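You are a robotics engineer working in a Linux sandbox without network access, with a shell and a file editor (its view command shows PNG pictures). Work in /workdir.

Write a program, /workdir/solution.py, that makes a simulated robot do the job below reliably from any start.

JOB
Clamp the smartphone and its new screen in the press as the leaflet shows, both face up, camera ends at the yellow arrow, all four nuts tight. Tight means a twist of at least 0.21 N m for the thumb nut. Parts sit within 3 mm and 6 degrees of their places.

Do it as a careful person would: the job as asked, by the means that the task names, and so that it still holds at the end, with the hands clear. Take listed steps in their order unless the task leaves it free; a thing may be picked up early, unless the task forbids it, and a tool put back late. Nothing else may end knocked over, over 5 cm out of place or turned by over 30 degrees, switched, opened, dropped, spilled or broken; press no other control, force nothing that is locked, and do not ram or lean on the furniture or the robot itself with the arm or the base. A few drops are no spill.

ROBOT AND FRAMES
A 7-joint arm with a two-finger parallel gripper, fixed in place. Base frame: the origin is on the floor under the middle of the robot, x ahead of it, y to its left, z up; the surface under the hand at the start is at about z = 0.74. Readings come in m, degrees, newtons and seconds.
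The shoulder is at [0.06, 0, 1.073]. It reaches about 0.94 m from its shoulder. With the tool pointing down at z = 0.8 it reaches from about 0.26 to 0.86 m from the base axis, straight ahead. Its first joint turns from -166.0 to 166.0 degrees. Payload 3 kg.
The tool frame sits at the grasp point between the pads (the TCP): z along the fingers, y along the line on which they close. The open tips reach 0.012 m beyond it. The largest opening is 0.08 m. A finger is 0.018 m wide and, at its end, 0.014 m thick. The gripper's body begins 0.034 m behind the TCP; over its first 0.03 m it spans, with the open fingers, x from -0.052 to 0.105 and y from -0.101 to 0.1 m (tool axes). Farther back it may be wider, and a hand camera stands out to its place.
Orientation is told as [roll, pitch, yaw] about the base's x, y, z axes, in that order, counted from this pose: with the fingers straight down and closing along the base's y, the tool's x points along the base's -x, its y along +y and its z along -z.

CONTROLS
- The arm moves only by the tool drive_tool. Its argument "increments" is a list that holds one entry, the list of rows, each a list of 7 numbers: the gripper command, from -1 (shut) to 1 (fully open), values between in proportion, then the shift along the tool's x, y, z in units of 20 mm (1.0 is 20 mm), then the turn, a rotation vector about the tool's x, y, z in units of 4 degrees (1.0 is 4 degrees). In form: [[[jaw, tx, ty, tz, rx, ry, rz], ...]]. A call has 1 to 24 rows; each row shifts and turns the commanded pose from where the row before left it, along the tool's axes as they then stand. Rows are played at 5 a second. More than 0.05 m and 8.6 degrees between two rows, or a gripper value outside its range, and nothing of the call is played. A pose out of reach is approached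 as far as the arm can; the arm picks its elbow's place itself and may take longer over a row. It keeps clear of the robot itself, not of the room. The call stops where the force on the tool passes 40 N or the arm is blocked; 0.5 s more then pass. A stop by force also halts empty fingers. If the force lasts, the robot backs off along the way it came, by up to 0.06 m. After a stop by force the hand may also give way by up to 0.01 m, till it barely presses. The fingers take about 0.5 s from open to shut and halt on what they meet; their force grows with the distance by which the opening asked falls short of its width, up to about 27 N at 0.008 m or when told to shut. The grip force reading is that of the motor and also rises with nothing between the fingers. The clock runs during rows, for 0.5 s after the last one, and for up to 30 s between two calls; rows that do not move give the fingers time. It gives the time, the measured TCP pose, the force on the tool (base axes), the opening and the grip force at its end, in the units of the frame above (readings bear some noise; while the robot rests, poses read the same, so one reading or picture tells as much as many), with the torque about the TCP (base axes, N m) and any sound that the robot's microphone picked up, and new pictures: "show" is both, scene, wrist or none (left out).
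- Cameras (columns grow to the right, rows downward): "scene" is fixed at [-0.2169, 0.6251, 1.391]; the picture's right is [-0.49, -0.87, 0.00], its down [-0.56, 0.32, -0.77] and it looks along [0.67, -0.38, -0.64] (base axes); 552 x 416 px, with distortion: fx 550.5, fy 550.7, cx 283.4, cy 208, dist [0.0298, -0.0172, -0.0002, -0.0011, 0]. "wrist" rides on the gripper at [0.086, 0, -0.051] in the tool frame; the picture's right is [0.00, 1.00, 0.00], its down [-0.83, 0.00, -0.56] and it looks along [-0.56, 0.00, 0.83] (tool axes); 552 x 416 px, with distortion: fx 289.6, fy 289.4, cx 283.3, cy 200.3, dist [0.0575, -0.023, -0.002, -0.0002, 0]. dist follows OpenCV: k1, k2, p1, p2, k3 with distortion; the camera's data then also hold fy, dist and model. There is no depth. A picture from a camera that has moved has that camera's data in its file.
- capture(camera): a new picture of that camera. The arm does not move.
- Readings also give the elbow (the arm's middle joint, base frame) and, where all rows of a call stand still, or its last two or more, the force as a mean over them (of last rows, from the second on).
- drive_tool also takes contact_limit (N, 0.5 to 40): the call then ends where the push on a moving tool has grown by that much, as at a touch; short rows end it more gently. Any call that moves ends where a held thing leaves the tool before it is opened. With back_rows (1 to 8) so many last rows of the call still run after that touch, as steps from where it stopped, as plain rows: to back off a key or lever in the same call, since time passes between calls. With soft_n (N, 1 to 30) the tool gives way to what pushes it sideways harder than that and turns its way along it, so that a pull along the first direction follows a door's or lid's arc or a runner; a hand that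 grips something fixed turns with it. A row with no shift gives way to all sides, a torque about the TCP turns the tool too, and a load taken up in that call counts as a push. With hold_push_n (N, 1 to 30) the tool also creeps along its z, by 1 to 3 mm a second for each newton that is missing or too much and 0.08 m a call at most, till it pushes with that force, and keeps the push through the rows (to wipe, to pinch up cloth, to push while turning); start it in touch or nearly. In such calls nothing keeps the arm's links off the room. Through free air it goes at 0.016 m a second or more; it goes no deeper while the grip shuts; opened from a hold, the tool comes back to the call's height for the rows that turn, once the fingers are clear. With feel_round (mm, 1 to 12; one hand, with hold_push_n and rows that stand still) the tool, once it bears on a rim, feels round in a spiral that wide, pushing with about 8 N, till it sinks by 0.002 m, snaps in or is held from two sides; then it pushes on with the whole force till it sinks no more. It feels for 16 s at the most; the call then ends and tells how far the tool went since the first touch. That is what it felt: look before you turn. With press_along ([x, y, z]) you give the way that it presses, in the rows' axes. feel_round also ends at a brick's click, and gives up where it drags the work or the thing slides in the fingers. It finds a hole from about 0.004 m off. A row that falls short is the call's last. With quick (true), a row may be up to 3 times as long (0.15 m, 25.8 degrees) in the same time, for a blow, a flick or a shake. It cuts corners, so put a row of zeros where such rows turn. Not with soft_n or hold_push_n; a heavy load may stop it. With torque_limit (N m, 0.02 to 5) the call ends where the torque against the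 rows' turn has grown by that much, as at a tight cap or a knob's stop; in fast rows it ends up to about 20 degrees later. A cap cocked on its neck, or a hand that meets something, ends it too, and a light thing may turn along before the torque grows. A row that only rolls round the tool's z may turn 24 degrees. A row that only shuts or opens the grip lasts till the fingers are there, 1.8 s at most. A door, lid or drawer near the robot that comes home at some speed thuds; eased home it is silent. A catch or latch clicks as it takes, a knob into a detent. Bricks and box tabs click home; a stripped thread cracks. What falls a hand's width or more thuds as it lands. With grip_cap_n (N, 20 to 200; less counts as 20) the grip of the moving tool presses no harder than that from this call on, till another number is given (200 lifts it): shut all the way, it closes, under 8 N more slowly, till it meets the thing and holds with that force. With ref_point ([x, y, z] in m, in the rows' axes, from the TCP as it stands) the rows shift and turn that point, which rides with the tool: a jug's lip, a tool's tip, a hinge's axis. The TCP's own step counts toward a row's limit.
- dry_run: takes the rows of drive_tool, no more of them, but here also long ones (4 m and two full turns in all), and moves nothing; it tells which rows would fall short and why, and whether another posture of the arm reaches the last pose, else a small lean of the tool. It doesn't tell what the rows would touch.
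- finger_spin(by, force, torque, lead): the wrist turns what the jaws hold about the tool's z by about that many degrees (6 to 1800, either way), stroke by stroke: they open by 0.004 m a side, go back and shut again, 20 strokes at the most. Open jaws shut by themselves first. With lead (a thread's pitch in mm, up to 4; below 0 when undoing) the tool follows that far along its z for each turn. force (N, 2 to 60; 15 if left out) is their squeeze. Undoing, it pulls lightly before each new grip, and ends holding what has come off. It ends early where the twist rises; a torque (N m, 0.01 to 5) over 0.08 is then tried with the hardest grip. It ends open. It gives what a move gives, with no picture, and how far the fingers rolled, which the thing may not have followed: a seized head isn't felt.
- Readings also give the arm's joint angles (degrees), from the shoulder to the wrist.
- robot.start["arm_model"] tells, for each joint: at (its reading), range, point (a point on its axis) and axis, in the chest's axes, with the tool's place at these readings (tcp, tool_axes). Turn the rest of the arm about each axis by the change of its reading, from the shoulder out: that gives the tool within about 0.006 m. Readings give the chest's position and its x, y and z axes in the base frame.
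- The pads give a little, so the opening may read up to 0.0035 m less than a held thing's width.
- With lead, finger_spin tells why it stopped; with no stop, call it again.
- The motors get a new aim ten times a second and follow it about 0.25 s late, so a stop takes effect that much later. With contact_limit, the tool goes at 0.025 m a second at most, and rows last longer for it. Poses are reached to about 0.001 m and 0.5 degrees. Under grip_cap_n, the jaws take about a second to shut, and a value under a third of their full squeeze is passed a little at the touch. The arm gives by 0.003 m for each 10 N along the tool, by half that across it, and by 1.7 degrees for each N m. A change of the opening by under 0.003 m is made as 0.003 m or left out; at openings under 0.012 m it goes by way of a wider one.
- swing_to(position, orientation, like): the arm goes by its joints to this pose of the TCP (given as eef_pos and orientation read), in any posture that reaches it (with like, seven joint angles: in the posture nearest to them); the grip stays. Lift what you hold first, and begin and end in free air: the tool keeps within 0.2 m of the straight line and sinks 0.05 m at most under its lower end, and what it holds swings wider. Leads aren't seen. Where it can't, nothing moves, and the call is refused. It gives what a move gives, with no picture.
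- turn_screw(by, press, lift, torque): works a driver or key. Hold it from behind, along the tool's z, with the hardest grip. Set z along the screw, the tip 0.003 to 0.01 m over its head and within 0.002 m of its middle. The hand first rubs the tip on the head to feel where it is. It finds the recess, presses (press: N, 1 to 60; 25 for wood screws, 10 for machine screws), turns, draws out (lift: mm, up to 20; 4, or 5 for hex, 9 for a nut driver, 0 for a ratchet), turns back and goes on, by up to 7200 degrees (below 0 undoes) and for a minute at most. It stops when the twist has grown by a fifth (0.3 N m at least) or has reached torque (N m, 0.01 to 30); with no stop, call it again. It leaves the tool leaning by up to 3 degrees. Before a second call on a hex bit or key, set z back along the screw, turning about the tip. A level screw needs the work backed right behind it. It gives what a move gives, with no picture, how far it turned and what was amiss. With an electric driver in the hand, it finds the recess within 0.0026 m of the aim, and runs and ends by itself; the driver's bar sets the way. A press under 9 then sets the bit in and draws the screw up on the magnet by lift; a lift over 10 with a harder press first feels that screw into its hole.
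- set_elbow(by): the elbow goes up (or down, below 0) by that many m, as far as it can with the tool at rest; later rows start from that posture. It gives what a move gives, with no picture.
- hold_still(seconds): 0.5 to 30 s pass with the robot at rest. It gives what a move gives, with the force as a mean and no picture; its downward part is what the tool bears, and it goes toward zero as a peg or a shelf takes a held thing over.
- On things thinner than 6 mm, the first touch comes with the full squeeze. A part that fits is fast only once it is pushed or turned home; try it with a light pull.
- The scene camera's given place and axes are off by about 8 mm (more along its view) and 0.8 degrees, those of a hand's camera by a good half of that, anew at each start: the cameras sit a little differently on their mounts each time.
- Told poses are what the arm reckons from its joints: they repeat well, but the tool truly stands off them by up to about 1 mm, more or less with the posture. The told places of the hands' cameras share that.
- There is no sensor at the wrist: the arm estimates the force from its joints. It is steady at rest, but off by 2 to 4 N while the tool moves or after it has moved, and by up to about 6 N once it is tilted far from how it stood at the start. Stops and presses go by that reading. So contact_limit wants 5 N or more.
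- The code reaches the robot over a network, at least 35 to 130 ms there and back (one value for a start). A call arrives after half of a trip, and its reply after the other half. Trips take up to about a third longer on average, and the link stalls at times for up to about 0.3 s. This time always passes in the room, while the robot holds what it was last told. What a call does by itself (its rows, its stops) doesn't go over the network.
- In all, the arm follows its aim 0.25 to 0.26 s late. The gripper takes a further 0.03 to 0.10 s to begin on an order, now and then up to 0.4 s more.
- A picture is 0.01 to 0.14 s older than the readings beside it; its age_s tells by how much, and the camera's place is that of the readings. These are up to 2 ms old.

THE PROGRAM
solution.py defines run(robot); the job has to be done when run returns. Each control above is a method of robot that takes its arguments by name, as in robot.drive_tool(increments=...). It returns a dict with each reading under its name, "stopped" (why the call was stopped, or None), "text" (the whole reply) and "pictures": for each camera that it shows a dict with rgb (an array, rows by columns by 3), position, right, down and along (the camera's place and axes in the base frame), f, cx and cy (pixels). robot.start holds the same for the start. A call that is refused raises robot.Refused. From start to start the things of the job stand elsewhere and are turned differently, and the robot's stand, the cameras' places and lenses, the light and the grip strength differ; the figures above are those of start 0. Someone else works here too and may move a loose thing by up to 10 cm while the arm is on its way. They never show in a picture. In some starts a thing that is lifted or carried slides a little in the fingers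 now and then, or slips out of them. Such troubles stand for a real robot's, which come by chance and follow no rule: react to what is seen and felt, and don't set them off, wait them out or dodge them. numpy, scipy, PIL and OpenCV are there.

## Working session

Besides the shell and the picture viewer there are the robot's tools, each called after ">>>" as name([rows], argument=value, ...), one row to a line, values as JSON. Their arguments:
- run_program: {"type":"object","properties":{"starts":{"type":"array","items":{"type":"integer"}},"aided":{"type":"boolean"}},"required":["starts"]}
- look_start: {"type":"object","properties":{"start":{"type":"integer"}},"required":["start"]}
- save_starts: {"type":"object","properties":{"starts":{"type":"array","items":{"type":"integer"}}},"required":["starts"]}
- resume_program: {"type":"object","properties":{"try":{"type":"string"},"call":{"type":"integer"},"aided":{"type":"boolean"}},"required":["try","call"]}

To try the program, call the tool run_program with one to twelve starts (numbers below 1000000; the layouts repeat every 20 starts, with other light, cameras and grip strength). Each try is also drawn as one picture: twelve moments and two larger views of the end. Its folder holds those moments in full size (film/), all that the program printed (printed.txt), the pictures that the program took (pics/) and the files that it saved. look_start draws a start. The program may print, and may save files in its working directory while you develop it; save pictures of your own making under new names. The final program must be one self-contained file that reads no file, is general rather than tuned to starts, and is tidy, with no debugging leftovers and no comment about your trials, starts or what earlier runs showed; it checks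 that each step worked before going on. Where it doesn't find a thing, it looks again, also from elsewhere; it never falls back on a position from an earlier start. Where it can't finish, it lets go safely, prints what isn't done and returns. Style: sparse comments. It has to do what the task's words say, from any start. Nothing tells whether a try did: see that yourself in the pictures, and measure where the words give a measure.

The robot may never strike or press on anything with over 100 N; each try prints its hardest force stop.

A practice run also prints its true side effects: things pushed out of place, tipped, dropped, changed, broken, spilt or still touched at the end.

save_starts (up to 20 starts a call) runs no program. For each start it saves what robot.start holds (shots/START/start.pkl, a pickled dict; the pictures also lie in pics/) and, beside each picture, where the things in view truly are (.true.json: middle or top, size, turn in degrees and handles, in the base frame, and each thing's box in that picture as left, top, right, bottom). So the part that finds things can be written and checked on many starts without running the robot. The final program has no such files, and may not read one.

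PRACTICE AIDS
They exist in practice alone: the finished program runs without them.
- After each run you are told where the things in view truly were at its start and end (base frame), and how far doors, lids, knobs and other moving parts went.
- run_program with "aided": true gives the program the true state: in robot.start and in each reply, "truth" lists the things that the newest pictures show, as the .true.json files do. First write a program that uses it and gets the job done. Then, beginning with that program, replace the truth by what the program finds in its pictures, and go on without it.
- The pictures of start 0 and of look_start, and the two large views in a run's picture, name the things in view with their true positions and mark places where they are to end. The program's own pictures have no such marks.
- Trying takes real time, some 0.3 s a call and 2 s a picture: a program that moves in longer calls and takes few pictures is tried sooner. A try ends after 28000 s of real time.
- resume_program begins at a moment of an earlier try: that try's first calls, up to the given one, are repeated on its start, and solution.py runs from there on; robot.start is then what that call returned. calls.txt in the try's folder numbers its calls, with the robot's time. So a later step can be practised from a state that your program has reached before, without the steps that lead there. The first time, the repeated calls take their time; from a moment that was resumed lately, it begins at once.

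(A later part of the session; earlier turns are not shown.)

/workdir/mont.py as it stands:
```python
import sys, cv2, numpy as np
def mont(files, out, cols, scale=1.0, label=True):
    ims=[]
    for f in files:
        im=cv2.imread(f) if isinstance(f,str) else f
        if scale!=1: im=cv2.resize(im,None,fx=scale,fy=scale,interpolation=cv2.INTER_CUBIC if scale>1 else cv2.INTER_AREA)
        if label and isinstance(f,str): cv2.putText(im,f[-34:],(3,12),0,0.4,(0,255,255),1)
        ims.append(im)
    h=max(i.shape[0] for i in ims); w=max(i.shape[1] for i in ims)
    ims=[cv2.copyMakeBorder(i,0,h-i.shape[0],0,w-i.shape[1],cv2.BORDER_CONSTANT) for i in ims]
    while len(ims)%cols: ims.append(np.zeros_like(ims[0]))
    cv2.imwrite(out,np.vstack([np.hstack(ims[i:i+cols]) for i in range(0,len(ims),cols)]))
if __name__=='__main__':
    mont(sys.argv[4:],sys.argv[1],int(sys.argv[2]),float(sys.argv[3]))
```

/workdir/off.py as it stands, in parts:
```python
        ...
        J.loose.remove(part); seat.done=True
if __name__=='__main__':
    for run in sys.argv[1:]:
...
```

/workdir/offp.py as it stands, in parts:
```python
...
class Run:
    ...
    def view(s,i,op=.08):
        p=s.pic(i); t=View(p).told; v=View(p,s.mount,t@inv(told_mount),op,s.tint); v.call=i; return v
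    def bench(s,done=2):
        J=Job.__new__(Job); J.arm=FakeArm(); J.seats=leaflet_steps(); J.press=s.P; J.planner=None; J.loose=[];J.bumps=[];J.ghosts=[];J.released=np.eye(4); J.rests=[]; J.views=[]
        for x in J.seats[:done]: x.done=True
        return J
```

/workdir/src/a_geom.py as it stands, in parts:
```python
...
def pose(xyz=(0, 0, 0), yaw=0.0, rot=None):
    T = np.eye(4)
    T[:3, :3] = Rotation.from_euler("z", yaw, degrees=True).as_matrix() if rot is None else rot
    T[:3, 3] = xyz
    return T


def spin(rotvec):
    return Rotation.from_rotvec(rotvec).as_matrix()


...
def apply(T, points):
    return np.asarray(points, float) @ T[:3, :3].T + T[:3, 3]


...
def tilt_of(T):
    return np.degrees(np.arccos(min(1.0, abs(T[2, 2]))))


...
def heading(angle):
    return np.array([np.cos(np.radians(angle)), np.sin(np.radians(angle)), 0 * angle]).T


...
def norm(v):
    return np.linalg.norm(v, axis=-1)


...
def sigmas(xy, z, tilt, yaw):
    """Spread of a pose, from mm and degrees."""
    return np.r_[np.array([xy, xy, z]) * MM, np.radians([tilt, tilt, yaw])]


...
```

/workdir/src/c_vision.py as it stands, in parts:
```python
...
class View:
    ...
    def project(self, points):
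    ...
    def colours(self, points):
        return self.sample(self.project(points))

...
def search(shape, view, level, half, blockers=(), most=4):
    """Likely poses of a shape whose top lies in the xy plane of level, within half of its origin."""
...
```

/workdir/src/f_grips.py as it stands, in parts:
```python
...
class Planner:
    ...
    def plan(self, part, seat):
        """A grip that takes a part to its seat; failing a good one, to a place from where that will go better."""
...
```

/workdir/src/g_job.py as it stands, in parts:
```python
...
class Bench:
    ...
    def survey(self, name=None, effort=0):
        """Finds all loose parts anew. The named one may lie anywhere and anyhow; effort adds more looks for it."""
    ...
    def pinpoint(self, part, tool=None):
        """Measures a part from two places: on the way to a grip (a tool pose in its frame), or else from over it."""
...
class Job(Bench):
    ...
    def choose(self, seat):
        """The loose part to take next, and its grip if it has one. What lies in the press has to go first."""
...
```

View /workdir/v/a.png

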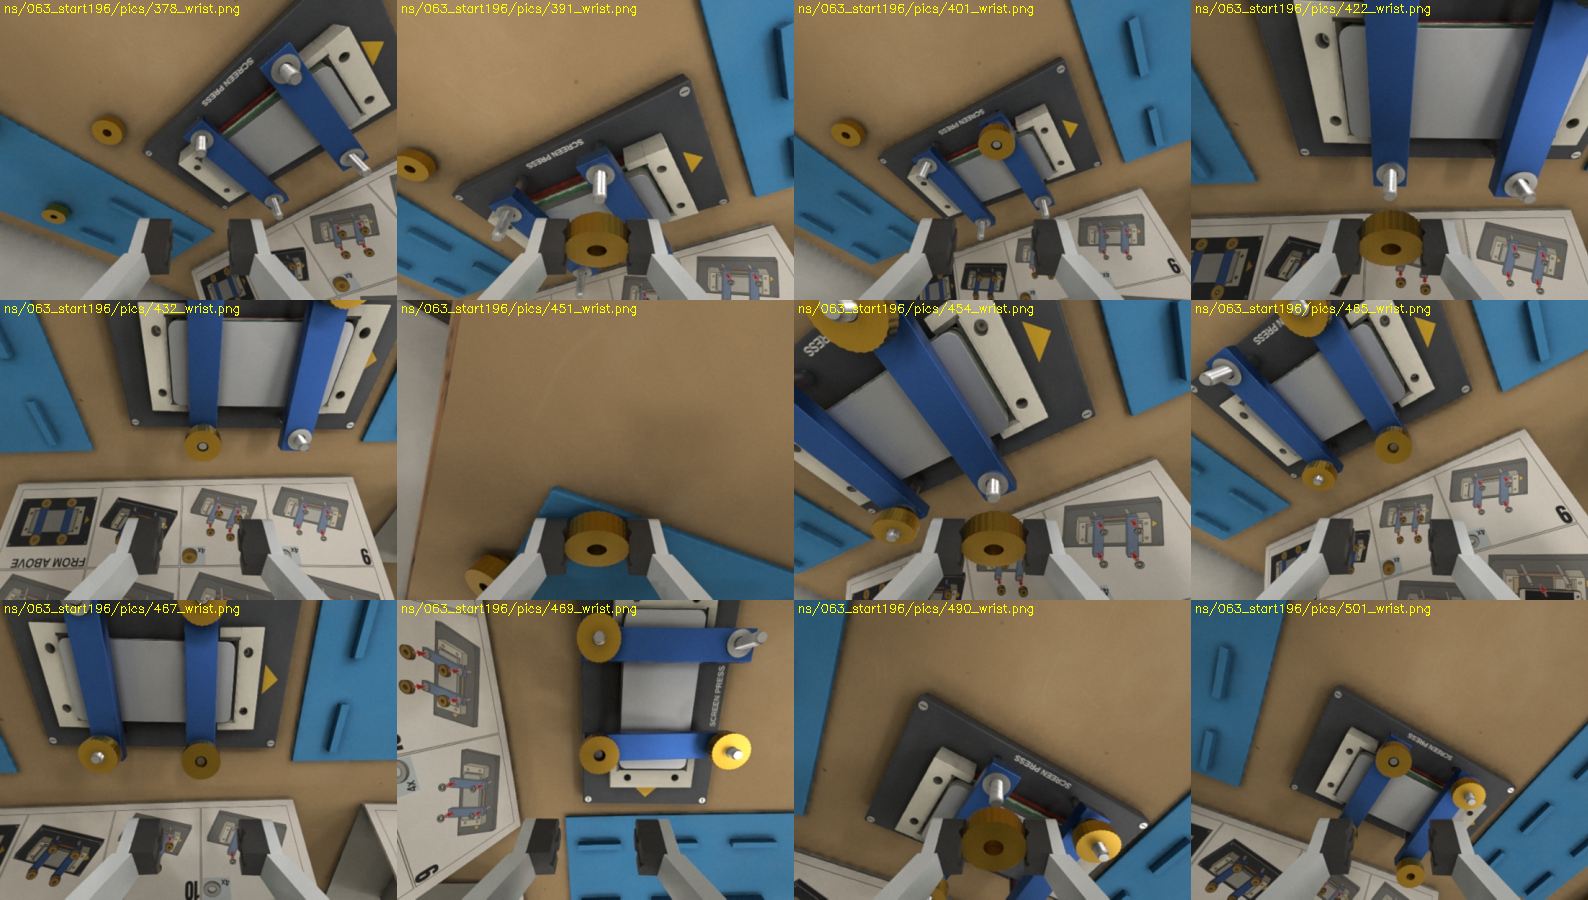

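```bash
cd /workdir && ls runs/*/dev.txt | tail -60 | cut -d/ -f2 | tr '\n' ' '; grep -n -A14 "== nut" runs/062_start181/dev.txt | cut -c1-200 | head -40; tail -30 runs/062_start181/dev.txt | cut -c1-220; cat x_dev.py
```

```text
039_start125 039_start126 044_start508 044_start514 044_start545 045_start122 046_start122 047_start127 047_start128 047_start129 047_start130 047_start131 047_start132 047_start133 047_start134 048_start135 048_start136 048_start137 048_start138 048_start139 048_start140 048_start141 048_start144 049_start137 050_start144 051_start142 051_start143 051_start145 051_start146 051_start147 051_start148 051_start149 051_start158 052_start150 052_start151 052_start152 052_start153 052_start154 052_start155 052_start156 052_start157 052_start159 052_start160 052_start161 052_start162 053_start153 053_start154 053_start163 053_start164 053_start165 053_start166 053_start167 053_start168 057_start170 058_start170 059_start170 060_start170 062_start181 062_start183 062_start188 191:310 == nut [  0.   40.   11.5   0.    0.    0.   14.5 -38.  -50.   37. ]
192-313 down None [ 1.08  0.07  0.49 -0.9  -3.37  0.11]
193-314 shut 0.0266 39.3 [ 0.98  0.17  0.49 -0.9  -3.37  0.11]
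194-315 held <[577.1 173.9 744.1] yaw -45.0 tilt 0.7 sup 0.97 shown 0.79 paint 1.00> 0.0266 [-0.31  0.49 -0.35  5.89 -9.82 -0.05]
195-317 held <[421.  453.6 826.8] yaw -15.0 tilt 0.4 sup 0.89 shown 0.79 paint 1.00> 0.0266 [-0.44 -0.35  0.04 -3.96  2.98  0.02]
196-317 press <[482.1 461.2 756. ] yaw -44.9 tilt 0.1 sup 0.79 shown 0.60 paint 1.00> [-0.22 -0.12  0.24  0.84  0.51  1.23]
197-323 set 0.0064 [ 0.08  0.14  6.44 -0.6  -2.1  -2.8 ] True
198-326 seated <[419.4 452.8 799.7] yaw -45.0 tilt 1.0 sup 0.83 shown 1.00 paint 1.00> [-0.67 -0.1   6.94 16.53  5.46  0.01]
199-331 spin 1624.6805 900.0 None
200-332 spin 724.6805 725.0 None
201-334 look <[526.2 238.1 744.5] yaw -45.0 tilt 1.0 sup 0.94 shown 1.00 paint 1.00> nut
202-336 look <[526.2 238.  744.2] yaw -45.0 tilt 0.7 sup 0.93 shown 1.00 paint 1.00> nut
203:336 == nut [ 0.1 40.  11.5  0.   0.   0.  14.5 38.  50.  37. ]
204-338 down None [-0.02 -0.59 -0.11  0.    0.   -1.36]
205-339 shut 0.0265 38.8 [-0.02 -0.49  0.09  0.    0.   -1.36]
206-340 held <[526.3 237.5 744.2] yaw -45.0 tilt 0.5 sup 0.97 shown 0.75 paint 1.00> 0.0265 [-0.13 -0.48 -0.45 -1.23 -7.78  0.03]
207-342 held <[545.1 469.7 825.9] yaw -15.1 tilt 0.8 sup 0.97 shown 0.79 paint 1.00> 0.0265 [-0.13 -0.7   0.45  9.56  0.45  0.07]
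208-342 press <[482.1 461.1 755.4] yaw -45.0 tilt 0.1 sup 0.82 shown 0.31 paint 1.00> [-0.28 -0.24 -0.31  0.41  0.93  0.06]
209-345 set 0.0065 [ 0.4  -0.27  6.46 -2.27 -0.38 -3.75] True
210-348 seated <[544.5 470.  798.7] yaw -45.0 tilt 0.4 sup 0.79 shown 1.00 paint 1.00> [-0.05  0.23  5.95  5.97 -4.03  0.01]
211-353 spin 1630.7067 900.0 None
212-354 spin 730.7067 731.0 None
213-356 look <[426.7 220.  739.6] yaw -45.0 tilt 0.5 sup 0.92 shown 1.00 paint 1.00> nut
214-358 look <[426.5 219.9 740. ] yaw -45.0 tilt 0.2 sup 0.88 shown 1.00 paint 1.00> nut
215:358 == nut [  0.1  40.   11.5   0.    0.    0.   14.5 -38.   50.   37. ]
216-360 down None [ 0.67  0.21 -0.01  0.    0.    3.78]
217-361 shut 0.027 39.3 [ 0.67  0.11 -0.01  0.    0.    3.78]
218-362 held <[426.7 220.  739.9] yaw -45.0 tilt 0.7 sup 0.91 shown 0.81 paint 1.00> 0.027 [-0.17  0.09 -0.2  -7.59 -8.77 -0.  ]
219-365 held <[491.  523.  826.9] yaw -15.1 tilt 0.4 sup 0.92 shown 0.79 paint 1.00> 0.027 [-0.55 -0.22  0.14  0.53  4.14 -0.03]
220-365 press <[482.2 461.2 755.7] yaw -45.0 tilt 0.1 sup 0.86 shown 0.46 paint 1.00> [-0.14 -0.13 -0.03 -0.28  1.07 -0.54]
221-372 set 0.0065 [ 0.57  0.14  6.52 -1.08  4.89 -1.2 ] True
222-375 seated <[490.8 523.7 798.4] yaw -45.0 tilt 0.3 sup 0.80 shown 1.00 paint 1.00> [ 0.01  0.13  5.69  1.5  -4.25 -0.  ]
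223-380 spin 1648.0635 900.0 None
224-381 spin 748.0635 748.0 None
225-383 look <[441.  164.3 744.9] yaw -44.6 tilt 11.6 sup 0.95 shown 1.00 paint 1.00> nut
226-385 look <[444.3 162.7 741.9] yaw -45.0 tilt 16.7 sup 0.95 shown 1.00 paint 1.00> nut
227:385 == nut [  2.1  40.   11.4  10.    1.8   1.   14.4  38.  -50.   37. ]
228-388 down None [ 0.04  0.29  0.42 -4.   -1.27  1.96]
229-389 shut 0.0266 38.8 [-0.06  0.29  0.42 -4.   -1.27  1.96]
230-390 held <[444.5 162.8 742. ] yaw -45.0 tilt 16.8 sup 0.83 shown 0.79 paint 1.00> 0.0266 [-0.2   0.17 -0.1  -0.17 -2.17 -0.21]
375 seated <[490.8 523.7 798.4] yaw -45.0 tilt 0.3 sup 0.80 shown 1.00 paint 1.00> [ 0.01  0.13  5.69  1.5  -4.25 -0.  ]
380 spin 1648.0635 900.0 None
381 spin 748.0635 748.0 None
383 look <[441.  164.3 744.9] yaw -44.6 tilt 11.6 sup 0.95 shown 1.00 paint 1.00> nut
385 look <[444.3 162.7 741.9] yaw -45.0 tilt 16.7 sup 0.95 shown 1.00 paint 1.00> nut
385 == nut [  2.1  40.   11.4  10.    1.8   1.   14.4  38.  -50.   37. ]
388 down None [ 0.04  0.29  0.42 -4.   -1.27  1.96]
389 shut 0.0266 38.8 [-0.06  0.29  0.42 -4.   -1.27  1.96]
390 held <[444.5 162.8 742. ] yaw -45.0 tilt 16.8 sup 0.83 shown 0.79 paint 1.00> 0.0266 [-0.2   0.17 -0.1  -0.17 -2.17 -0.21]
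392 held <[474.4 399.3 827.2] yaw -15.1 tilt 0.9 sup 0.79 shown 0.79 paint 1.00> 0.0266 [-0.23 -0.22 -0.03  8.87 -9.01  1.57]
392 press <[482.2 461.3 756. ] yaw -44.9 tilt 0.1 sup 0.79 shown 0.47 paint 1.00> [-0.13 -0.    0.26  1.93 -0.03  1.36]
398 set 0.0061 [ 0.08 -0.32  6.13  2.01 -4.29 -1.6 ] True
401 seated <[473.3 399.4 799.5] yaw -45.0 tilt 0.9 sup 0.87 shown 1.00 paint 1.00> [-0.5   0.28  6.79 14.96  5.73  0.03]
407 spin 1535.9145 900.0 None
408 spin 635.9145 636.0 None
413 spin 260 260.0 None
419 spin 260 260.0 None
425 spin 260 260.0 None
430 spin 260 260.0 None
435 spin 260 260.0 None
442 spin 260 260.0 None
447 spin 260 260.0 None
452 spin 260 260.0 None
459 spin 260 260.0 None
465 spin 260 53.0 it turns too hard, or the strokes slip, at about 0.47 N m
467 elbow [0.28, 0.1512, 1.262] [29.6, 40.6, 16.5, 97.2, -15.2, 44.4, -143.8]  reach, approached as far as the arm can: row 1 chest position: [-0.0, 0.0001, 1.0729] chest axes: [[1.0, 0.0, 0.0], [0.0, 1.0, 0.0], [0.0, 0.
470 spin 260 260.0 None
479 spin 260 260.0 None
577 pull 0.0615 [22.42 22.92 12.49 23.71] [37.35 37.35 23.35 27.85]
673 pull 0.034 [29.31 22.81 17.89 20.96] [45.1 41.6 39.1 40.1]


import pickle as _pk, time as _time, traceback as _tb
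np.set_printoptions(precision=2, suppress=True, linewidth=170)
_LOG, _FITS, _OUT = [], [], open("dev.txt", "w")


class Rec:
    def __init__(s, robot):
        s.r, s.start, s.Refused = robot, robot.start, robot.Refused
        _LOG.append(("start", {}, s.strip(robot.start)))

    def strip(s, o):
        return {k: ({c: {a: b for a, b in p.items() if a != "rgb"} for c, p in v.items()} if k == "pictures" else v) for k, v in o.items()}

    def __getattr__(s, name):
        f = getattr(s.r, name)

        def call(**k):
            t = _time.time(); o = f(**k)
            _LOG.append((name, k, dict(s.strip(o), real=_time.time() - t)))
            return o
        return call


_look = Arm.look
def _look2(s):
    v = _look(s); v.call = len(_LOG) - 1; return v
Arm.look = _look2


def log(*a):
    for x in a:
        if isinstance(x, Fit):
            name = next((k for k, v in SHAPES.items() if v is x.shape), "press")
            _FITS.append((len(_LOG) - 1, a[0], name, x.pose, [(v.call, v.camera, v.tool, v.opening) for v in x.views]))
    print(len(_LOG) - 1, *[round(float(x), 4) if isinstance(x, (float, np.floating)) else x for x in a], file=_OUT, flush=True)


def run(robot):
    t = _time.time()
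    try:
        dev_main(Rec(robot))
    except Exception:
        log(_tb.format_exc()); print(_tb.format_exc()[-600:])
    _pk.dump((_LOG, _FITS), open("log.pkl", "wb"))
    print("troubles:", [l.split(" ", 2)[::2] for l in (x.strip()[:60] for x in open("dev.txt")) if " TROUBLE " in l][:8])
    print("calls", len(_LOG), "real", round(_time.time() - t), "robot", [o["time"] for n, k, o in _LOG if "time" in o][-1])


def dev_main(robot):
    Job(robot).run()
```

```bash
cd /workdir && python3 - <<'E'
import glob,re,numpy as np
rows=[]
for f in sorted(glob.glob('runs/0[3-6]*/dev.txt')):
    kind=None;gap=None
    for l in open(f):
        p=l.split()
        if len(p)<3: continue
        if p[1]=='==': kind=p[2]; gap=None; felt=False
        elif kind=='nut' and p[1]=='set':
            gap=float(p[3] if p[2]=='again' else p[2]); felt=p[2]=='again'
        elif kind=='nut' and p[1]=='seated' and gap is not None:
            m=re.search(r'sup ([\d.]+).*> \[(.*)\]',l); seen=float(m.group(2).split()[2]); sup=float(m.group(1))
        elif kind=='nut' and p[1]=='spin' and gap is not None:
            rows.append((f.split('/')[1],gap*1e3,seen,sup,felt)); gap=None
g=np.array([r[1:4] for r in rows]); print(len(g),np.percentile(g[:,0],[0,1,5,25,50,75,95,99,100]),np.percentile(g[:,1],[0,1,5,25,50,75,95,99,100]))
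for r in rows:
    if not 5.3<r[1]<7.3 or r[4]: print(r)
E
# spin durations in unlogged runs
for d in runs/054_* runs/061_* runs/063_*; do awk -v d=$d '{if($4=="finger_spin"){s+=$2-p}else{if(s>70)o=o" "int(s);s=0};p=$2}END{print d,o}' $d/calls.txt; done | awk '{printf "%s; ", substr($0,6)}'
```

```text
60 [5.    5.236 5.78  6.075 6.2   6.3   6.505 6.641 6.7  ] [5.06   5.1957 5.55   5.9275 6.08   6.285  6.7045 6.9605 6.99  ]
('053_start163', 6.1000000000000005, 6.26, 0.89, True)
('053_start166', 5.0, 6.21, 0.78, True)
('053_start167', 5.4, 5.81, 0.85, True)
('053_start168', 6.1000000000000005, 5.94, 0.83, True)
054_start169  93 91 83 92; 054_start170 ; 054_start171  91 102 90 91; 054_start172  105 103 104 93; 054_start174  99 98 88 98; 054_start175  93 101 91 90; 054_start176  100 88 98 88; 054_start178  93 93 94 103; 054_start179  91 100 92 91; 054_start180  92 101 100 92; 054_start182  92 100 100 91; 054_start184  90 101 100 101; 061_start173  102 101 100 91; 061_start177  104 93 103 102; 061_start181  102 102 101 102; 061_start183  102 92 100 91; 061_start185  101 100 100 103; 061_start186  100 100 90 110; 061_start187  92 101 92 92; 061_start188 ; 061_start190  101 90 102 101; 061_start191  98 97 85 99; 061_start194  104 105 102 93; 061_start200  91 90 101 103; 063_start189  108 101 101 90; 063_start192  101 91 111 101; 063_start195  100 101 91 90; 063_start196  160 91 139 89; 063_start198  103 104 93 104; 063_start199  92 103 110 102; 063_start201 ; 063_start202  98 97 97 88; 063_start203  102 92 100 92; 063_start204  92 91 101 103; 063_start208  90 100 99 78; 063_start210  99 99 99 100; 
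```

```bash
cd /workdir && cat runs/063_start201/printed.txt | cut -c1-120; ls runs/063_start201/pics | grep png | tail -150 | cut -d_ -f1 | tr '\n' ' '; tail -1 runs/063_start201/calls.txt
```

```text
Setback with the fence: the arm stopped on its way (stopped in row 11: the held thing left the tool; the commanded pose 
Setback with the fence: the fence on its ears isn't where it was.
Setback with the fence: the fence on its ears isn't where it was.
Setback with the fence: the fence isn't where it was.
Setback with the fence: the arm stopped on its way (stopped in row 5: the held thing left the tool; the commanded pose i
Setback with the screen: the arm stopped on its way (stopped in row 12: the held thing left the tool; the commanded pose
Setback with the washer: the arm stopped on its way (stopped in row 15: the held thing left the tool; the commanded pose
Setback with the washer: the arm stopped on its way (stopped in row 6: the held thing left the tool; the commanded pose 
Setback with the washer: the washer isn't where it was.
Setback with the washer: no washer was found.
Not done: washer, nut, nut, nut, nut, tightening the nuts. Reason: no washer was found.
377 380 389 391 393 398 400 409 411 413 422 427 429 432 434 436 438 440 442 447 451 460 462 464 472 477 479 482 484 486 488 491 493 495 497 500 502 504 506 508 510 513 515 517 519 521 524 526 528 530 532 534 537 539 541 543 545 547 549 551 553 577 579 582 584 586 588 591 593 596 598 600 602 604 606 608 610 612 614 616 619 621 623 625 627 630 632 634 636 638 640 647 649 658 660 663 666 668 670 672 674 676 679 681 683 685 687 689 691 693 695 697 699 703 705 707 709 711 713 715 717 719 739 742 745 747 749 751 753 755 758 760 762 764 766 768 770 772 774 776 778 781 783 785 788 790 792 794 796 798 754 1585.5 s drive_tool
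```

View /workdir/runs/063_start201/film.png

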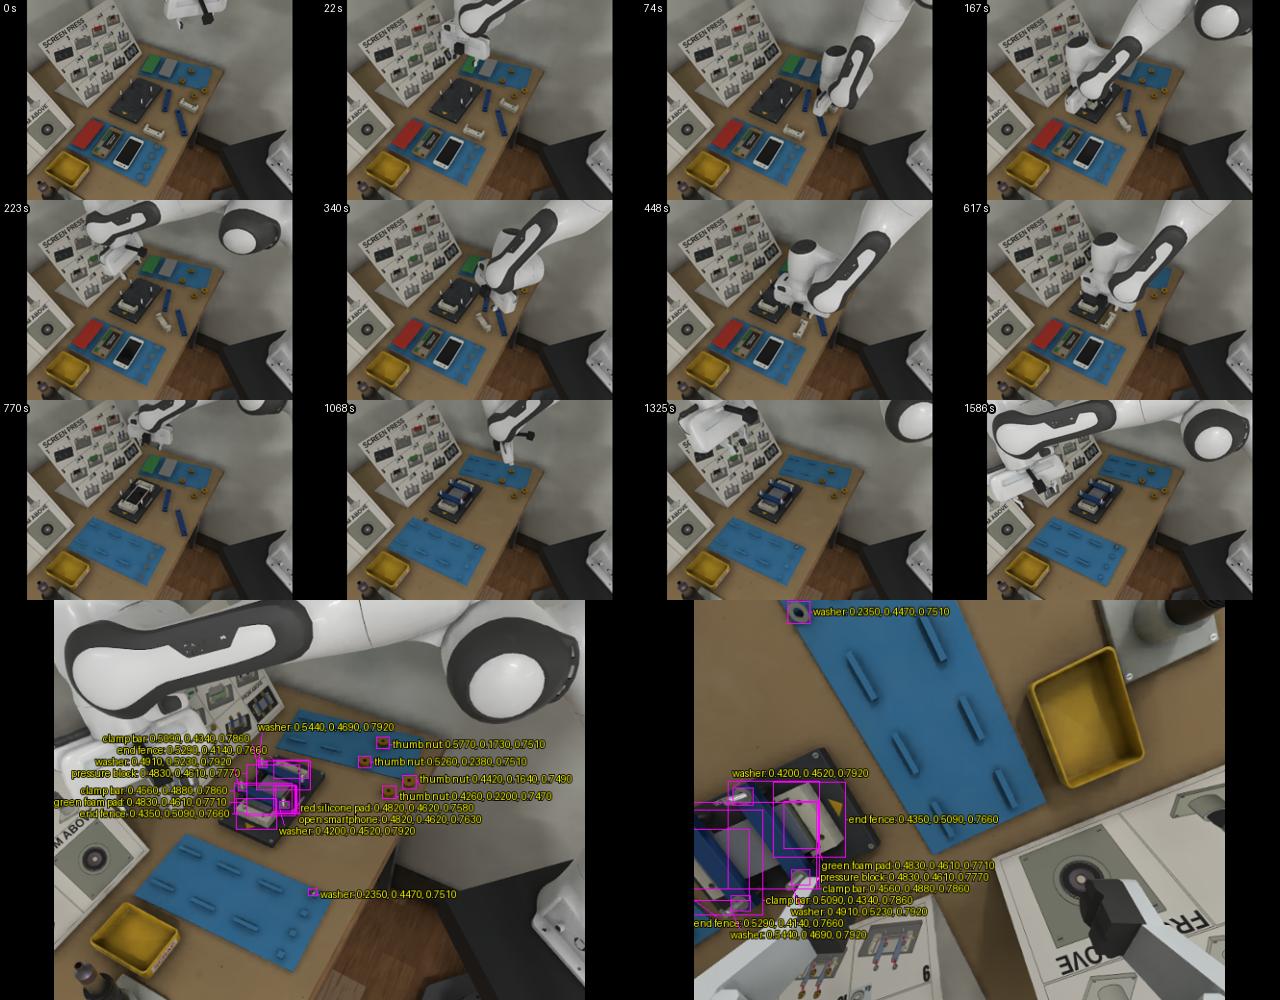

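```bash
cd /workdir && cat > t73.py <<'E'
from offp import *
r=Run('063_start201',pose([.482,.4615,.756],-45))
W=np.array([.235,.447,.751])
if __name__=='__main__':
  ims=[]
  for i in r.ids:
    if i<455: continue
    v=r.view(i,.08)
    uv=v.project(W[None]); uv=uv[0] if isinstance(uv,tuple) else uv; uv=np.ravel(uv)[:2]
    d=norm(v.eye-W)
    if 5<uv[0]<547 and 5<uv[1]<411 and d<.4 and i<660:
        h=int(289*.028/d); im=cv2.getRectSubPix(bgr(v),(2*h,2*h),tuple(map(float,uv))); im=cv2.resize(im,(190,190),interpolation=cv2.INTER_CUBIC)
        cv2.putText(im,f'{i} {d:.2f}',(3,12),0,.45,(0,255,255),1); ims.append(im)
  mont(ims[:32],'v/a.png',8)
E
python3 t73.py; cat src/c_vision.py
```

```text
6 [-0.999  3.054  1.176  2.194 -5.08  -0.589] [0.482 0.461 0.755] -45.17926856256072

# ---------------------------------------------------------------- seeing

class View:
    """One picture with its camera; mount is the correction of the told camera pose, in camera axes."""

    def __init__(self, picture, mount=np.eye(4), tool=None, opening=0.08, tint=1.0):
        u, _, vt = np.linalg.svd(np.array([picture["right"], picture["down"], picture["along"]], float).T)
        self.told = pose(picture["position"], rot=u @ vt)
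        self.focal = np.array([picture["f"], picture.get("fy", picture["f"])])
        self.centre = np.array([picture["cx"], picture["cy"]])
        self.dist = np.array(picture.get("dist", np.zeros(5)), float)
        self.rgb = cv2.GaussianBlur(np.float32(picture["rgb"] / tint), (0, 0), 0.5)
        self.size = np.array(self.rgb.shape[1::-1])
        self.tool, self.opening = tool, opening  # DEV
        self.blockers = [] if tool is None else [(tool, box) for box in finger_boxes(opening)]
        self.remount(mount)

    def remount(self, mount):
        self.camera = self.told @ mount
        self.eye = self.camera[:3, 3]

    def project(self, points):
        q = (points - self.eye) @ self.camera[:3, :3]
        depth = np.maximum(q[..., 2], 1e-3)
        x, y = np.clip(q[..., 0] / depth, -1.5, 1.5), np.clip(q[..., 1] / depth, -1.2, 1.2)
        k1, k2, p1, p2, k3 = self.dist
        r = x * x + y * y
        g = 1 + r * (k1 + r * (k2 + r * k3))
        return np.stack([x * g + 2 * p1 * x * y + p2 * (r + 2 * x * x),
                         y * g + p1 * (r + 2 * y * y) + 2 * p2 * x * y], -1) * self.focal + self.centre

    def on_level(self, pixel, z):
        K = np.array([[self.focal[0], 0, self.centre[0]], [0, self.focal[1], self.centre[1]], [0, 0, 1]])
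        xy = cv2.undistortPoints(np.array(pixel, float).reshape(1, 1, 2), K, self.dist).ravel()
        ray = self.camera[:3, :3] @ np.r_[xy, 1]
        return self.eye + ray * (z - self.eye[2]) / ray[2]

    def sample(self, pixels, image=None):
        image = self.rgb if image is None else image
        grid = pixels.reshape(-1, pixels.shape[-2], 2).astype(np.float32)
        values = cv2.remap(image, grid, None, cv2.INTER_LINEAR, borderMode=cv2.BORDER_REPLICATE)
        return values.reshape(pixels.shape[:-1] + image.shape[2:])

    def colours(self, points):
        return self.sample(self.project(points))

    def shows(self, points, blockers=(), margin=3):
        """Which points lie in the picture with nothing in front of them."""
        pixels = self.project(points)
        seen = ((pixels > margin) & (pixels < self.size - 1 - margin)).all(-1)
        for T, box in [*self.blockers, *blockers]:
            start = (self.eye - T[:3, 3]) @ T[:3, :3]
            ray = (points - self.eye) @ T[:3, :3] + 1e-12
            a, b = (box[0] - start) / ray, (box[1] - start) / ray
            enter, leave = np.minimum(a, b).max(-1), np.maximum(a, b).min(-1)
            seen &= ~((enter < leave) & (enter < 0.995) & (leave > 0))
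        return seen


def finger_boxes(opening):
    half = opening / 2 / MM
    boxes = []
    for y0, y1, z0, z1, x in ((-1, 15, -10, 13.5, 10.5), (4, 22, -22, -6, 12), (8, 30, -45, -18, 13)):
        for side in (1, -1):
            ys = sorted([side * (half + y0), side * (half + y1)])
            boxes.append(np.array([[-x, ys[0], z0], [x, ys[1], z1]]) * MM)
    return boxes


def solids(shape, T, grow=0.0):
    return [(T, box + [[-grow], [grow]]) for box in shape.boxes]


class EdgeMatch:
    """The visible edge points of a shape in one view, and the picture's edges across each of them."""

    def __init__(self, view, shape, T, reach, blockers=()):
        e = shape.edges
        points = apply(T, e[:, :3])
        towards = view.eye - points
        facing = (e[:, 9:12] @ T[:3, :3].T * towards).sum(1) / norm(towards)
        self.index = np.flatnonzero((facing > 0.12) & view.shows(points, [*solids(shape, T, -0.3 * MM), *blockers]))
        self.view, e, points = view, e[self.index], points[self.index]
        self.local, self.pixels = e[:, :3], view.project(points)
        along = view.project(points + e[:, 3:6] @ T[:3, :3].T * MM) - self.pixels
        along /= norm(along)[:, None]
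        out = view.project(points + e[:, 6:9] @ T[:3, :3].T * MM) - self.pixels
        self.normal = along[:, ::-1] * [1, -1]
        self.normal *= np.sign((self.normal * out).sum(1))[:, None]
        self.found, self.strength = np.zeros((len(e), 1)), np.zeros((len(e), 1))
        if not len(e):
            return
        s = np.arange(-reach - 1, reach + 1.01, 0.5)
        line = self.pixels[:, None] + self.normal[:, None] * s[:, None]
        profile = sum(view.sample(line + t * along[:, None]) for t in (-1, 0, 1)) / 3
        drop = (profile[:, :-2] - profile[:, 2:]) / (profile[:, 1:-1].mean(-1, keepdims=True) + 50)
        g = np.where(e[:, 12:13] == 0, norm(drop) / np.sqrt(3), np.maximum(drop.mean(-1) * e[:, 12:13], 0))
        before, here, after = g[:, :-2], g[:, 1:-1], g[:, 2:]
        peak = (here > before) & (here >= after)
        # A sharpened picture rings beside each strong edge.
        peak &= here > 0.3 * cv2.dilate(g, np.ones((1, 11)))[:, 1:-1]
        self.found = s[2:-2] + 0.25 * (before - after) / np.minimum(before - 2 * here + after, -1e-6) * peak
        self.strength = peak * np.clip((here - 0.012) / 0.05, 0, 1)

    def moved(self, points):
        return ((self.view.project(points) - self.pixels) * self.normal).sum(-1)

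    def nearest(self, points, width):
        """For each point, how far off the likeliest edge lies (pixels), and its weight."""
        gaps = self.found - self.moved(points)[:, None]
        weights = self.strength * np.exp(-0.5 * (gaps / width) ** 2)
        rows, best = np.arange(len(gaps)), weights.argmax(1)
        return gaps[rows, best], weights[rows, best]

    def slopes(self, T):
        base = self.moved(apply(T, self.local))
        return np.stack([self.moved(apply(nudged(T, d * 1e-5), self.local)) - base for d in np.eye(6)], 1) / 1e-5


class Fit:
    """The pose that lays a shape's edges on those of some views, starting from guess (known to within spread)."""

    def __init__(self, shape, guess, views, spread, blockers=(), reach=6):
        self.shape, self.views = shape, views
        T, prior = guess, np.diag(spread ** -2.0)
        for width in (w for w in (8, 6, 4, 2.8, 2, 1.4, 1, 0.7) if w <= 0.7 * reach):
            matches = [EdgeMatch(v, shape, T, max(3, 1.6 * width), blockers) for v in views]
            slopes = np.vstack([m.slopes(T) for m in matches])
            noise = max(0.8, width)
            for _ in range(3):
                gaps, weights = np.hstack([m.nearest(apply(T, m.local), width) for m in matches])
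                self.information = slopes.T * weights @ slopes / noise ** 2
                pull = slopes.T @ (weights * gaps) / noise ** 2 - prior @ offset(T, guess)
                T = nudged(T, np.linalg.solve(self.information + prior, pull))
        self.pose, self.shown, supports = T, 0.0, []
        for m in matches:
            top = shape.edges[m.index, 13] > 0
            self.shown = max(self.shown, min(1, top.sum() / shape.edges[:, 13].sum() / (1 if shape.flat else 0.4)))
            if top.sum() > 8:
                weights, sides = m.nearest(apply(T, m.local), 1.0)[1][top], shape.edges[m.index[top], 14].astype(int)
                # Short sides count nearly as much as long ones, so a shape that has slid along itself scores low.
                supports.append(np.average(weights, weights=np.bincount(sides)[sides] ** -0.7))
        self.support = min(supports, default=0.0)
        self.paint = max(paint_match(shape, T, v, blockers) for v in views)
        self.relative = inv(views[0].camera) @ T

    @property
    def good(self):
        return self.support > 0.55 and self.paint > 0.6
    def __repr__(self):  # DEV
        return f"<{np.round(self.pose[:3, 3] * 1e3, 1)} yaw {yaw_of(self.pose):.1f} tilt {tilt_of(self.pose):.1f} sup {self.support:.2f} shown {self.shown:.2f} paint {self.paint:.2f}>"  # DEV


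def paint_match(shape, T, view, blockers=()):
    shares = []
    for paint, patch in shape.patches.items():
        points = apply(T, patch)
        points = points[view.shows(points, blockers)]
        if len(points) >= 4:
            shares.append(painted(paint, view.colours(points)).mean())
    return min(shares, default=0.0)


def plan_view(view, frame, half, cell, blockers=()):
    """The picture laid onto the xy plane of frame, and which of its cells are in sight."""
    xs, ys = (np.arange(-round(h / cell), round(h / cell) + 1) * cell for h in half)
    points = apply(frame, np.stack([*np.meshgrid(xs, ys), np.zeros((len(ys), len(xs)))], -1))
    pixel = norm(frame[:3, 3] - view.eye) / view.focal[0]
    image = cv2.GaussianBlur(view.rgb, (0, 0), 0.45 * cell / pixel) if cell > 1.3 * pixel else view.rgb
    coarse = view.shows(points[::3, ::3], blockers, 1).astype(np.uint8)
    seen = np.repeat(np.repeat(coarse, 3, 0), 3, 1)[:len(ys), :len(xs)] > 0
    return view.sample(view.project(points), image), seen


def search_by_gold(shape, view, level, half, blockers):
    level = raised(level, -shape.height / 2)
    image, seen = plan_view(view, level, np.add(half, 0.02), 2 * MM, blockers)
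    gold = np.float32(painted("gold", image) & seen)
    lump = cv2.GaussianBlur(gold, (0, 0), 3) - cv2.GaussianBlur(gold, (0, 0), 9)
    for cell in np.argwhere((lump > 0.3) & (lump == cv2.dilate(lump, np.ones((13, 13)))))[:8]:
        xy = (cell - (np.array(lump.shape) - 1) / 2)[::-1] * 2 * MM
        fits = [Fit(shape, level @ pose([*xy, -shape.height / 2], yaw), [view], sigmas(4, 2, 2, 15), blockers)
                for yaw in range(0, 360, 30)]
        yield max(fits, key=lambda f: f.support).pose


def search(shape, view, level, half, blockers=(), most=4):
    """Likely poses of a shape whose top lies in the xy plane of level, within half of its origin."""
    if not shape.flat:
        return list(search_by_gold(shape, view, level, half, blockers))
    cell = max(1.0 * MM, shape.radius / 40)
    r = int(shape.radius / cell) + 2
    image, seen = plan_view(view, level, np.add(half, r * cell), cell, blockers)
    image = cv2.GaussianBlur(image, (0, 0), 0.7)
    gx, gy = (cv2.Sobel(image, -1, *d) / (8 * (image.mean(-1, keepdims=True) + 50)) for d in ((1, 0), (0, 1)))
    field = np.dstack([(gx * gx - gy * gy).mean(-1), (2 * gx * gy).mean(-1)])
    field *= (seen / ((gx * gx + gy * gy).mean(-1) + 0.025 ** 2))[..., None]
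    edges = shape.edges[(shape.edges[:, 13] > 0) & (np.abs(shape.edges[:, 2] - shape.face) < 2 * MM)]
    turns = np.arange(0, max(shape.period, 1), 5 if shape.radius < 0.05 else 4)
    scores = []
    for turn in turns:
        at = np.round(apply(pose(yaw=turn), edges[:, :3])[:, :2] / cell).astype(int) + r
        angle = 2 * (np.arctan2(edges[:, 7], edges[:, 6]) + np.radians(turn))
        template = np.zeros((2 * r + 1, 2 * r + 1, 2), np.float32)
        np.add.at(template, (at[:, 1], at[:, 0]), np.c_[np.cos(angle), np.sin(angle)] / len(edges))
        scores.append(cv2.matchTemplate(field.astype(np.float32), template, cv2.TM_CCORR))
    best, which = np.max(scores, 0), np.argmax(scores, 0)
    rows, cols = np.nonzero((best > 0.3) & (best == cv2.dilate(best, np.ones((7, 7)))))
    found = []
    for k in np.argsort(-best[rows, cols])[:60]:
        xy = (np.array([cols[k], rows[k]]) - (np.array(best.shape[::-1]) - 1) / 2) * cell
        for flip in (0, 180) if shape.period == 360 else (0,):
            T = level @ pose([*xy, -shape.face], turns[which[rows[k], cols[k]]] + flip)
            if paint_match(shape, T, view, blockers) > 0.5:
                found.append(T)
        if len(found) >= most:
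            break
    return found


def best_fit(shape, guess, view, blockers, spread, reach):
    """A fit that starts from a part lying as guessed, and from leaning ones if that is poor."""
    fit = Fit(shape, guess, [view], spread, blockers, reach)
    if not 0.3 < fit.support < 0.85 or fit.paint < 0.5:
        return fit
    top = apply(guess, [0, 0, shape.face])
    leans = [spin(heading(a) * np.radians(7 if shape.period else 22)) for a in range(0, 360, 60)]
    others = [Fit(shape, pose(top + R @ (guess[:3, 3] - top), rot=R @ guess[:3, :3]), [view],
                  np.maximum(spread, sigmas(5, 5, 10, 5)), blockers, reach) for R in leans]
    other = max(others, key=lambda f: f.support)
    return other if other.support > fit.support + 0.08 else fit


def off_sight(fit, point):
    """How far a point lies from the line of sight through a fit."""
    eye = fit.views[0].eye
    ray = middle(fit.shape, fit.pose) - eye
    return norm(np.cross(point - eye, ray)) / norm(ray)


def distinct(fits, apart):
    kept = []
    for fit in sorted(fits, key=lambda f: -f.support * np.sqrt(f.shown)):
        if fit.good and all(off_sight(fit, middle(k.shape, k.pose)) > apart for k in kept):
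            kept.append(fit)
    return kept


def middle(shape, T):
    return apply(T, [*(shape.outline.min(0) + shape.outline.max(0)) / 2, shape.height / 2])


def calibrate(fits, press):
    """The camera's true seat on the hand and the press's pose, from sightings of the press."""
    sightings = []
    for fit in fits:
        view = fit.views[0]
        cover = np.linalg.inv(fit.information + np.eye(6)) + np.diag(sigmas(0.3, 0.3, 0.05, 0.05) ** 2)
        sightings.append((view.told, fit.relative, np.linalg.inv(np.linalg.cholesky(cover))))

    def unpack(x):
        return nudged(np.eye(4), x[:6]), pose(x[6:9], np.degrees(x[9]))

    def errors(x):
        mount, T = unpack(x)
        return np.concatenate([white @ offset(told @ mount @ relative, T) for told, relative, white in sightings]
                              + [x[:6] / sigmas(3, 5, 0.5, 0.5)])

    start = np.r_[np.zeros(6), press[:3, 3], np.radians(yaw_of(press))]
    return unpack(least_squares(errors, start, x_scale=1e-3, loss="soft_l1", f_scale=2).x)
```

View /workdir/v/a.png

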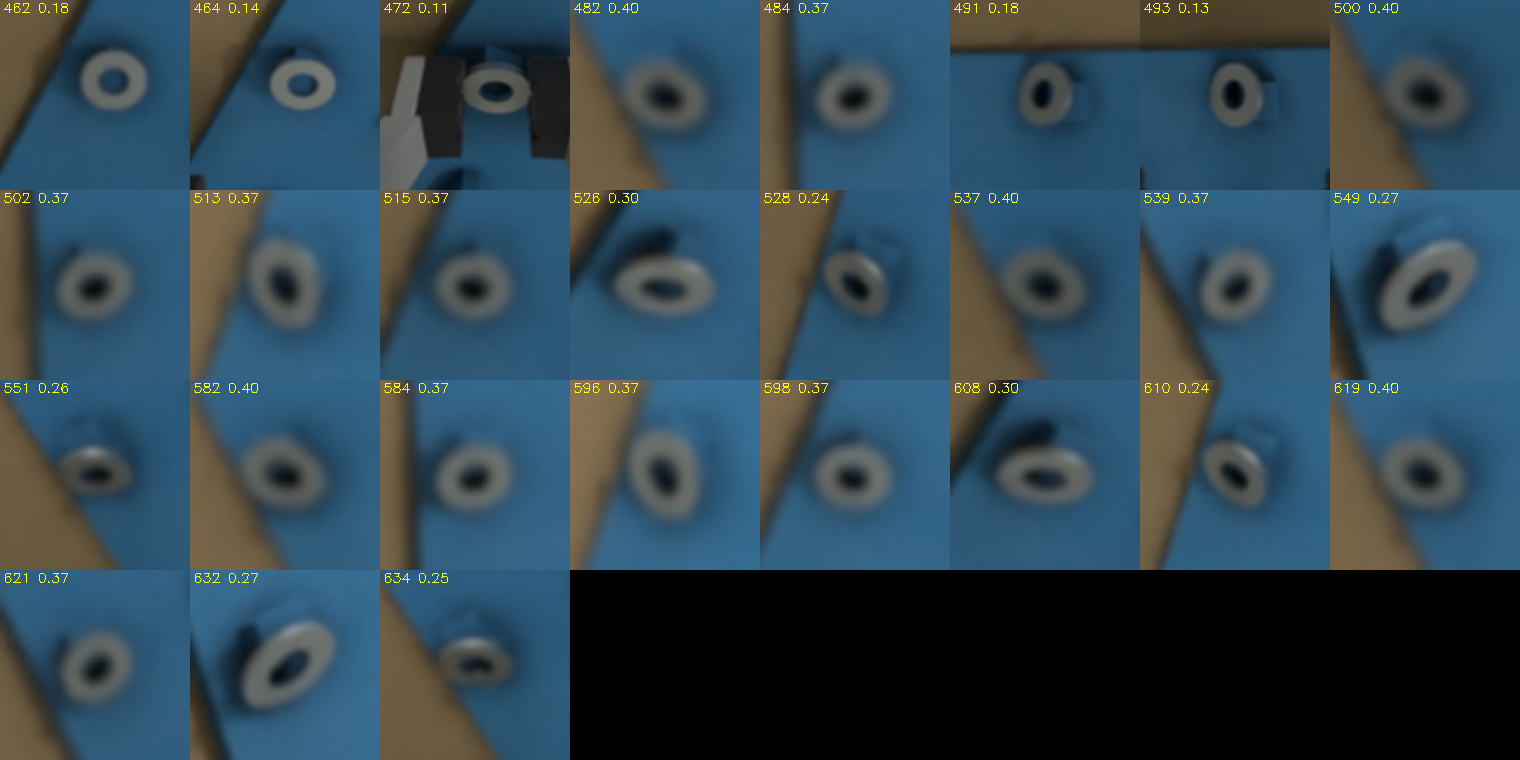

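```bash
cd /workdir && cat > t74.py <<'E'
from t73 import *
dev.log=lambda *a:print(*a) if a[1]=='washer' or a[0]=='look' else None
J=r.bench(12); J.look_over=J.look_from=lambda *a,**k:r.view(next(it))
it=iter((477,479,482,484,486,488)); print(J.survey('washer'))
part,g=J.choose(J.seats[12]); print(part.pose[:3,3],g and (g.cost,g.pose[:3,3],g.bite))
it=iter((491,493)); J.travel=lambda *a:None; J.arm.look=lambda:r.view(next(it),.04)
try:
    J.pinpoint(part,g and g.pose); print(part.pose[:3,3],tilt_of(part.pose)); g=J.planner.plan(part,J.seats[12]); print(g and (g.cost,g.pose[:3,3],g.bite,tilt_of(g.pose)))
except Trouble as e: print(e)
for i in (491,493):
    v=r.view(i,.04); T=pose([.235,.447,.750],rot=spin(heading(115)*np.radians(30))); f=Fit(SHAPES['washer'],T,[v],sigmas(4,4,10,2),[],9); print(f); print(np.median(v.colours(apply(f.pose,f.shape.patches['pale'])),0))
print(Fit(SHAPES['washer'],T,[r.view(i,.04) for i in (491,493,526,549)],sigmas(4,4,10,2),[],9))
J.ghosts=[]
for ids,e in (((495,497,500,502,504,506),0),((508,510,513,515,517,519,521,524,526,528,530),1)):
    it=iter(ids); print(J.survey('washer',e))
E
python3 t74.py
```

```text
6 [-0.999  3.054  1.176  2.194 -5.08  -0.589] [0.482 0.461 0.755] -45.17926856256072
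found washer <[415.4 604.4 742.2] yaw -45.2 tilt 2.0 sup 0.91 shown 1.00 paint 1.00>
found washer <[234.9 447.9 747.8] yaw -45.3 tilt 24.6 sup 0.76 shown 1.00 paint 1.00>
True
[0.415 0.604 0.742] (np.float64(2.320768419331606), array([0.003, 0.   , 0.01 ]), np.float64(0.0036010929513478895))
look None None
the washer isn't where it was
<[234.2 446.3 748.8] yaw -1.7 tilt 32.4 sup 0.76 shown 1.00 paint 1.00>
[76.269 79.365 75.381]
<[234.1 446.3 749.5] yaw -1.3 tilt 32.5 sup 0.77 shown 1.00 paint 1.00>
[82.548 85.335 81.937]
<[234.2 446.4 749.8] yaw -0.5 tilt 33.2 sup 0.73 shown 1.00 paint 1.00>
found washer <[415.5 604.3 742.1] yaw -45.2 tilt 2.0 sup 0.89 shown 1.00 paint 1.00>
found washer <[234.  446.3 748.6] yaw -45.6 tilt 34.7 sup 0.77 shown 1.00 paint 1.00>
True
found washer <[415.3 605.7 738.8] yaw -45.2 tilt 0.9 sup 0.98 shown 1.00 paint 1.00>
found washer <[234.3 446.7 749.5] yaw -44.5 tilt 33.3 sup 0.78 shown 1.00 paint 1.00>
True
```

```bash
cd /workdir && sed -i 's/r.bench(12)/r.bench(11)/; s/^part,g=J.choose.*/part=J.loose[1] if J.loose[1].name=="washer" else None; J.set_apart(part); g=J.planner.plan(part,J.seats[11]); print(part.pose[:3,3],g and (g.cost,g.pose[:3,3],g.bite))/' t74.py && python3 t74.py; P=runs/063_start201/pics; python3 mont.py v/a.png 5 0.55 $(for i in 491 493 495 577 640 647 649 658 660 739; do echo $P/${i}_wrist.png; done); grep -v drive_tool runs/063_start201/calls.txt | awk '{print $1}' | tail -150 | tr '\n' ' '
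```

```text
6 [-0.999  3.054  1.176  2.194 -5.08  -0.589] [0.482 0.461 0.755] -45.17926856256072
found washer <[415.4 604.4 742.2] yaw -45.2 tilt 2.0 sup 0.91 shown 1.00 paint 1.00>
found washer <[234.9 447.9 747.8] yaw -45.3 tilt 24.6 sup 0.76 shown 1.00 paint 1.00>
True
[0.235 0.448 0.748] (np.float64(4.134642756479698), array([-0.003,  0.003,  0.008]), np.float64(0.004931743173056713))
look <[235.8 447.2 747.3] yaw -41.0 tilt 33.0 sup 0.77 shown 1.00 paint 1.00> washer
look <[235.8 447.3 748. ] yaw -45.4 tilt 33.3 sup 0.52 shown 1.00 paint 1.00> washer
the washer isn't where it was
<[234.2 446.3 748.8] yaw -1.7 tilt 32.4 sup 0.76 shown 1.00 paint 1.00>
[76.269 79.365 75.381]
<[234.1 446.3 749.5] yaw -1.3 tilt 32.5 sup 0.77 shown 1.00 paint 1.00>
[82.548 85.335 81.937]
<[234.2 446.4 749.8] yaw -0.5 tilt 33.2 sup 0.73 shown 1.00 paint 1.00>
found washer <[415.5 604.3 742.1] yaw -45.2 tilt 2.0 sup 0.89 shown 1.00 paint 1.00>
found washer <[234.  446.3 748.6] yaw -45.6 tilt 34.7 sup 0.77 shown 1.00 paint 1.00>
True
found washer <[415.3 605.7 738.8] yaw -45.2 tilt 0.9 sup 0.98 shown 1.00 paint 1.00>
found washer <[234.3 446.7 749.5] yaw -44.5 tilt 33.3 sup 0.78 shown 1.00 paint 1.00>
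True
354 356 358 363 365 374 376 378 386 391 393 396 398 400 402 404 406 411 414 423 425 427 435 440 442 445 447 449 451 453 455 457 459 462 464 466 468 470 472 475 477 479 481 483 485 487 489 491 493 495 498 500 502 504 506 508 510 512 514 537 539 542 544 546 548 550 552 555 557 559 561 563 565 567 569 571 573 575 578 580 582 584 586 588 590 592 594 596 598 605 607 616 618 620 623 625 627 629 631 633 636 638 640 642 644 646 648 650 652 654 656 659 661 663 665 667 669 671 673 675 682 693 695 697 700 702 704 706 708 710 713 715 717 719 721 723 725 727 729 731 733 736 738 740 742 744 746 748 750 752 
```

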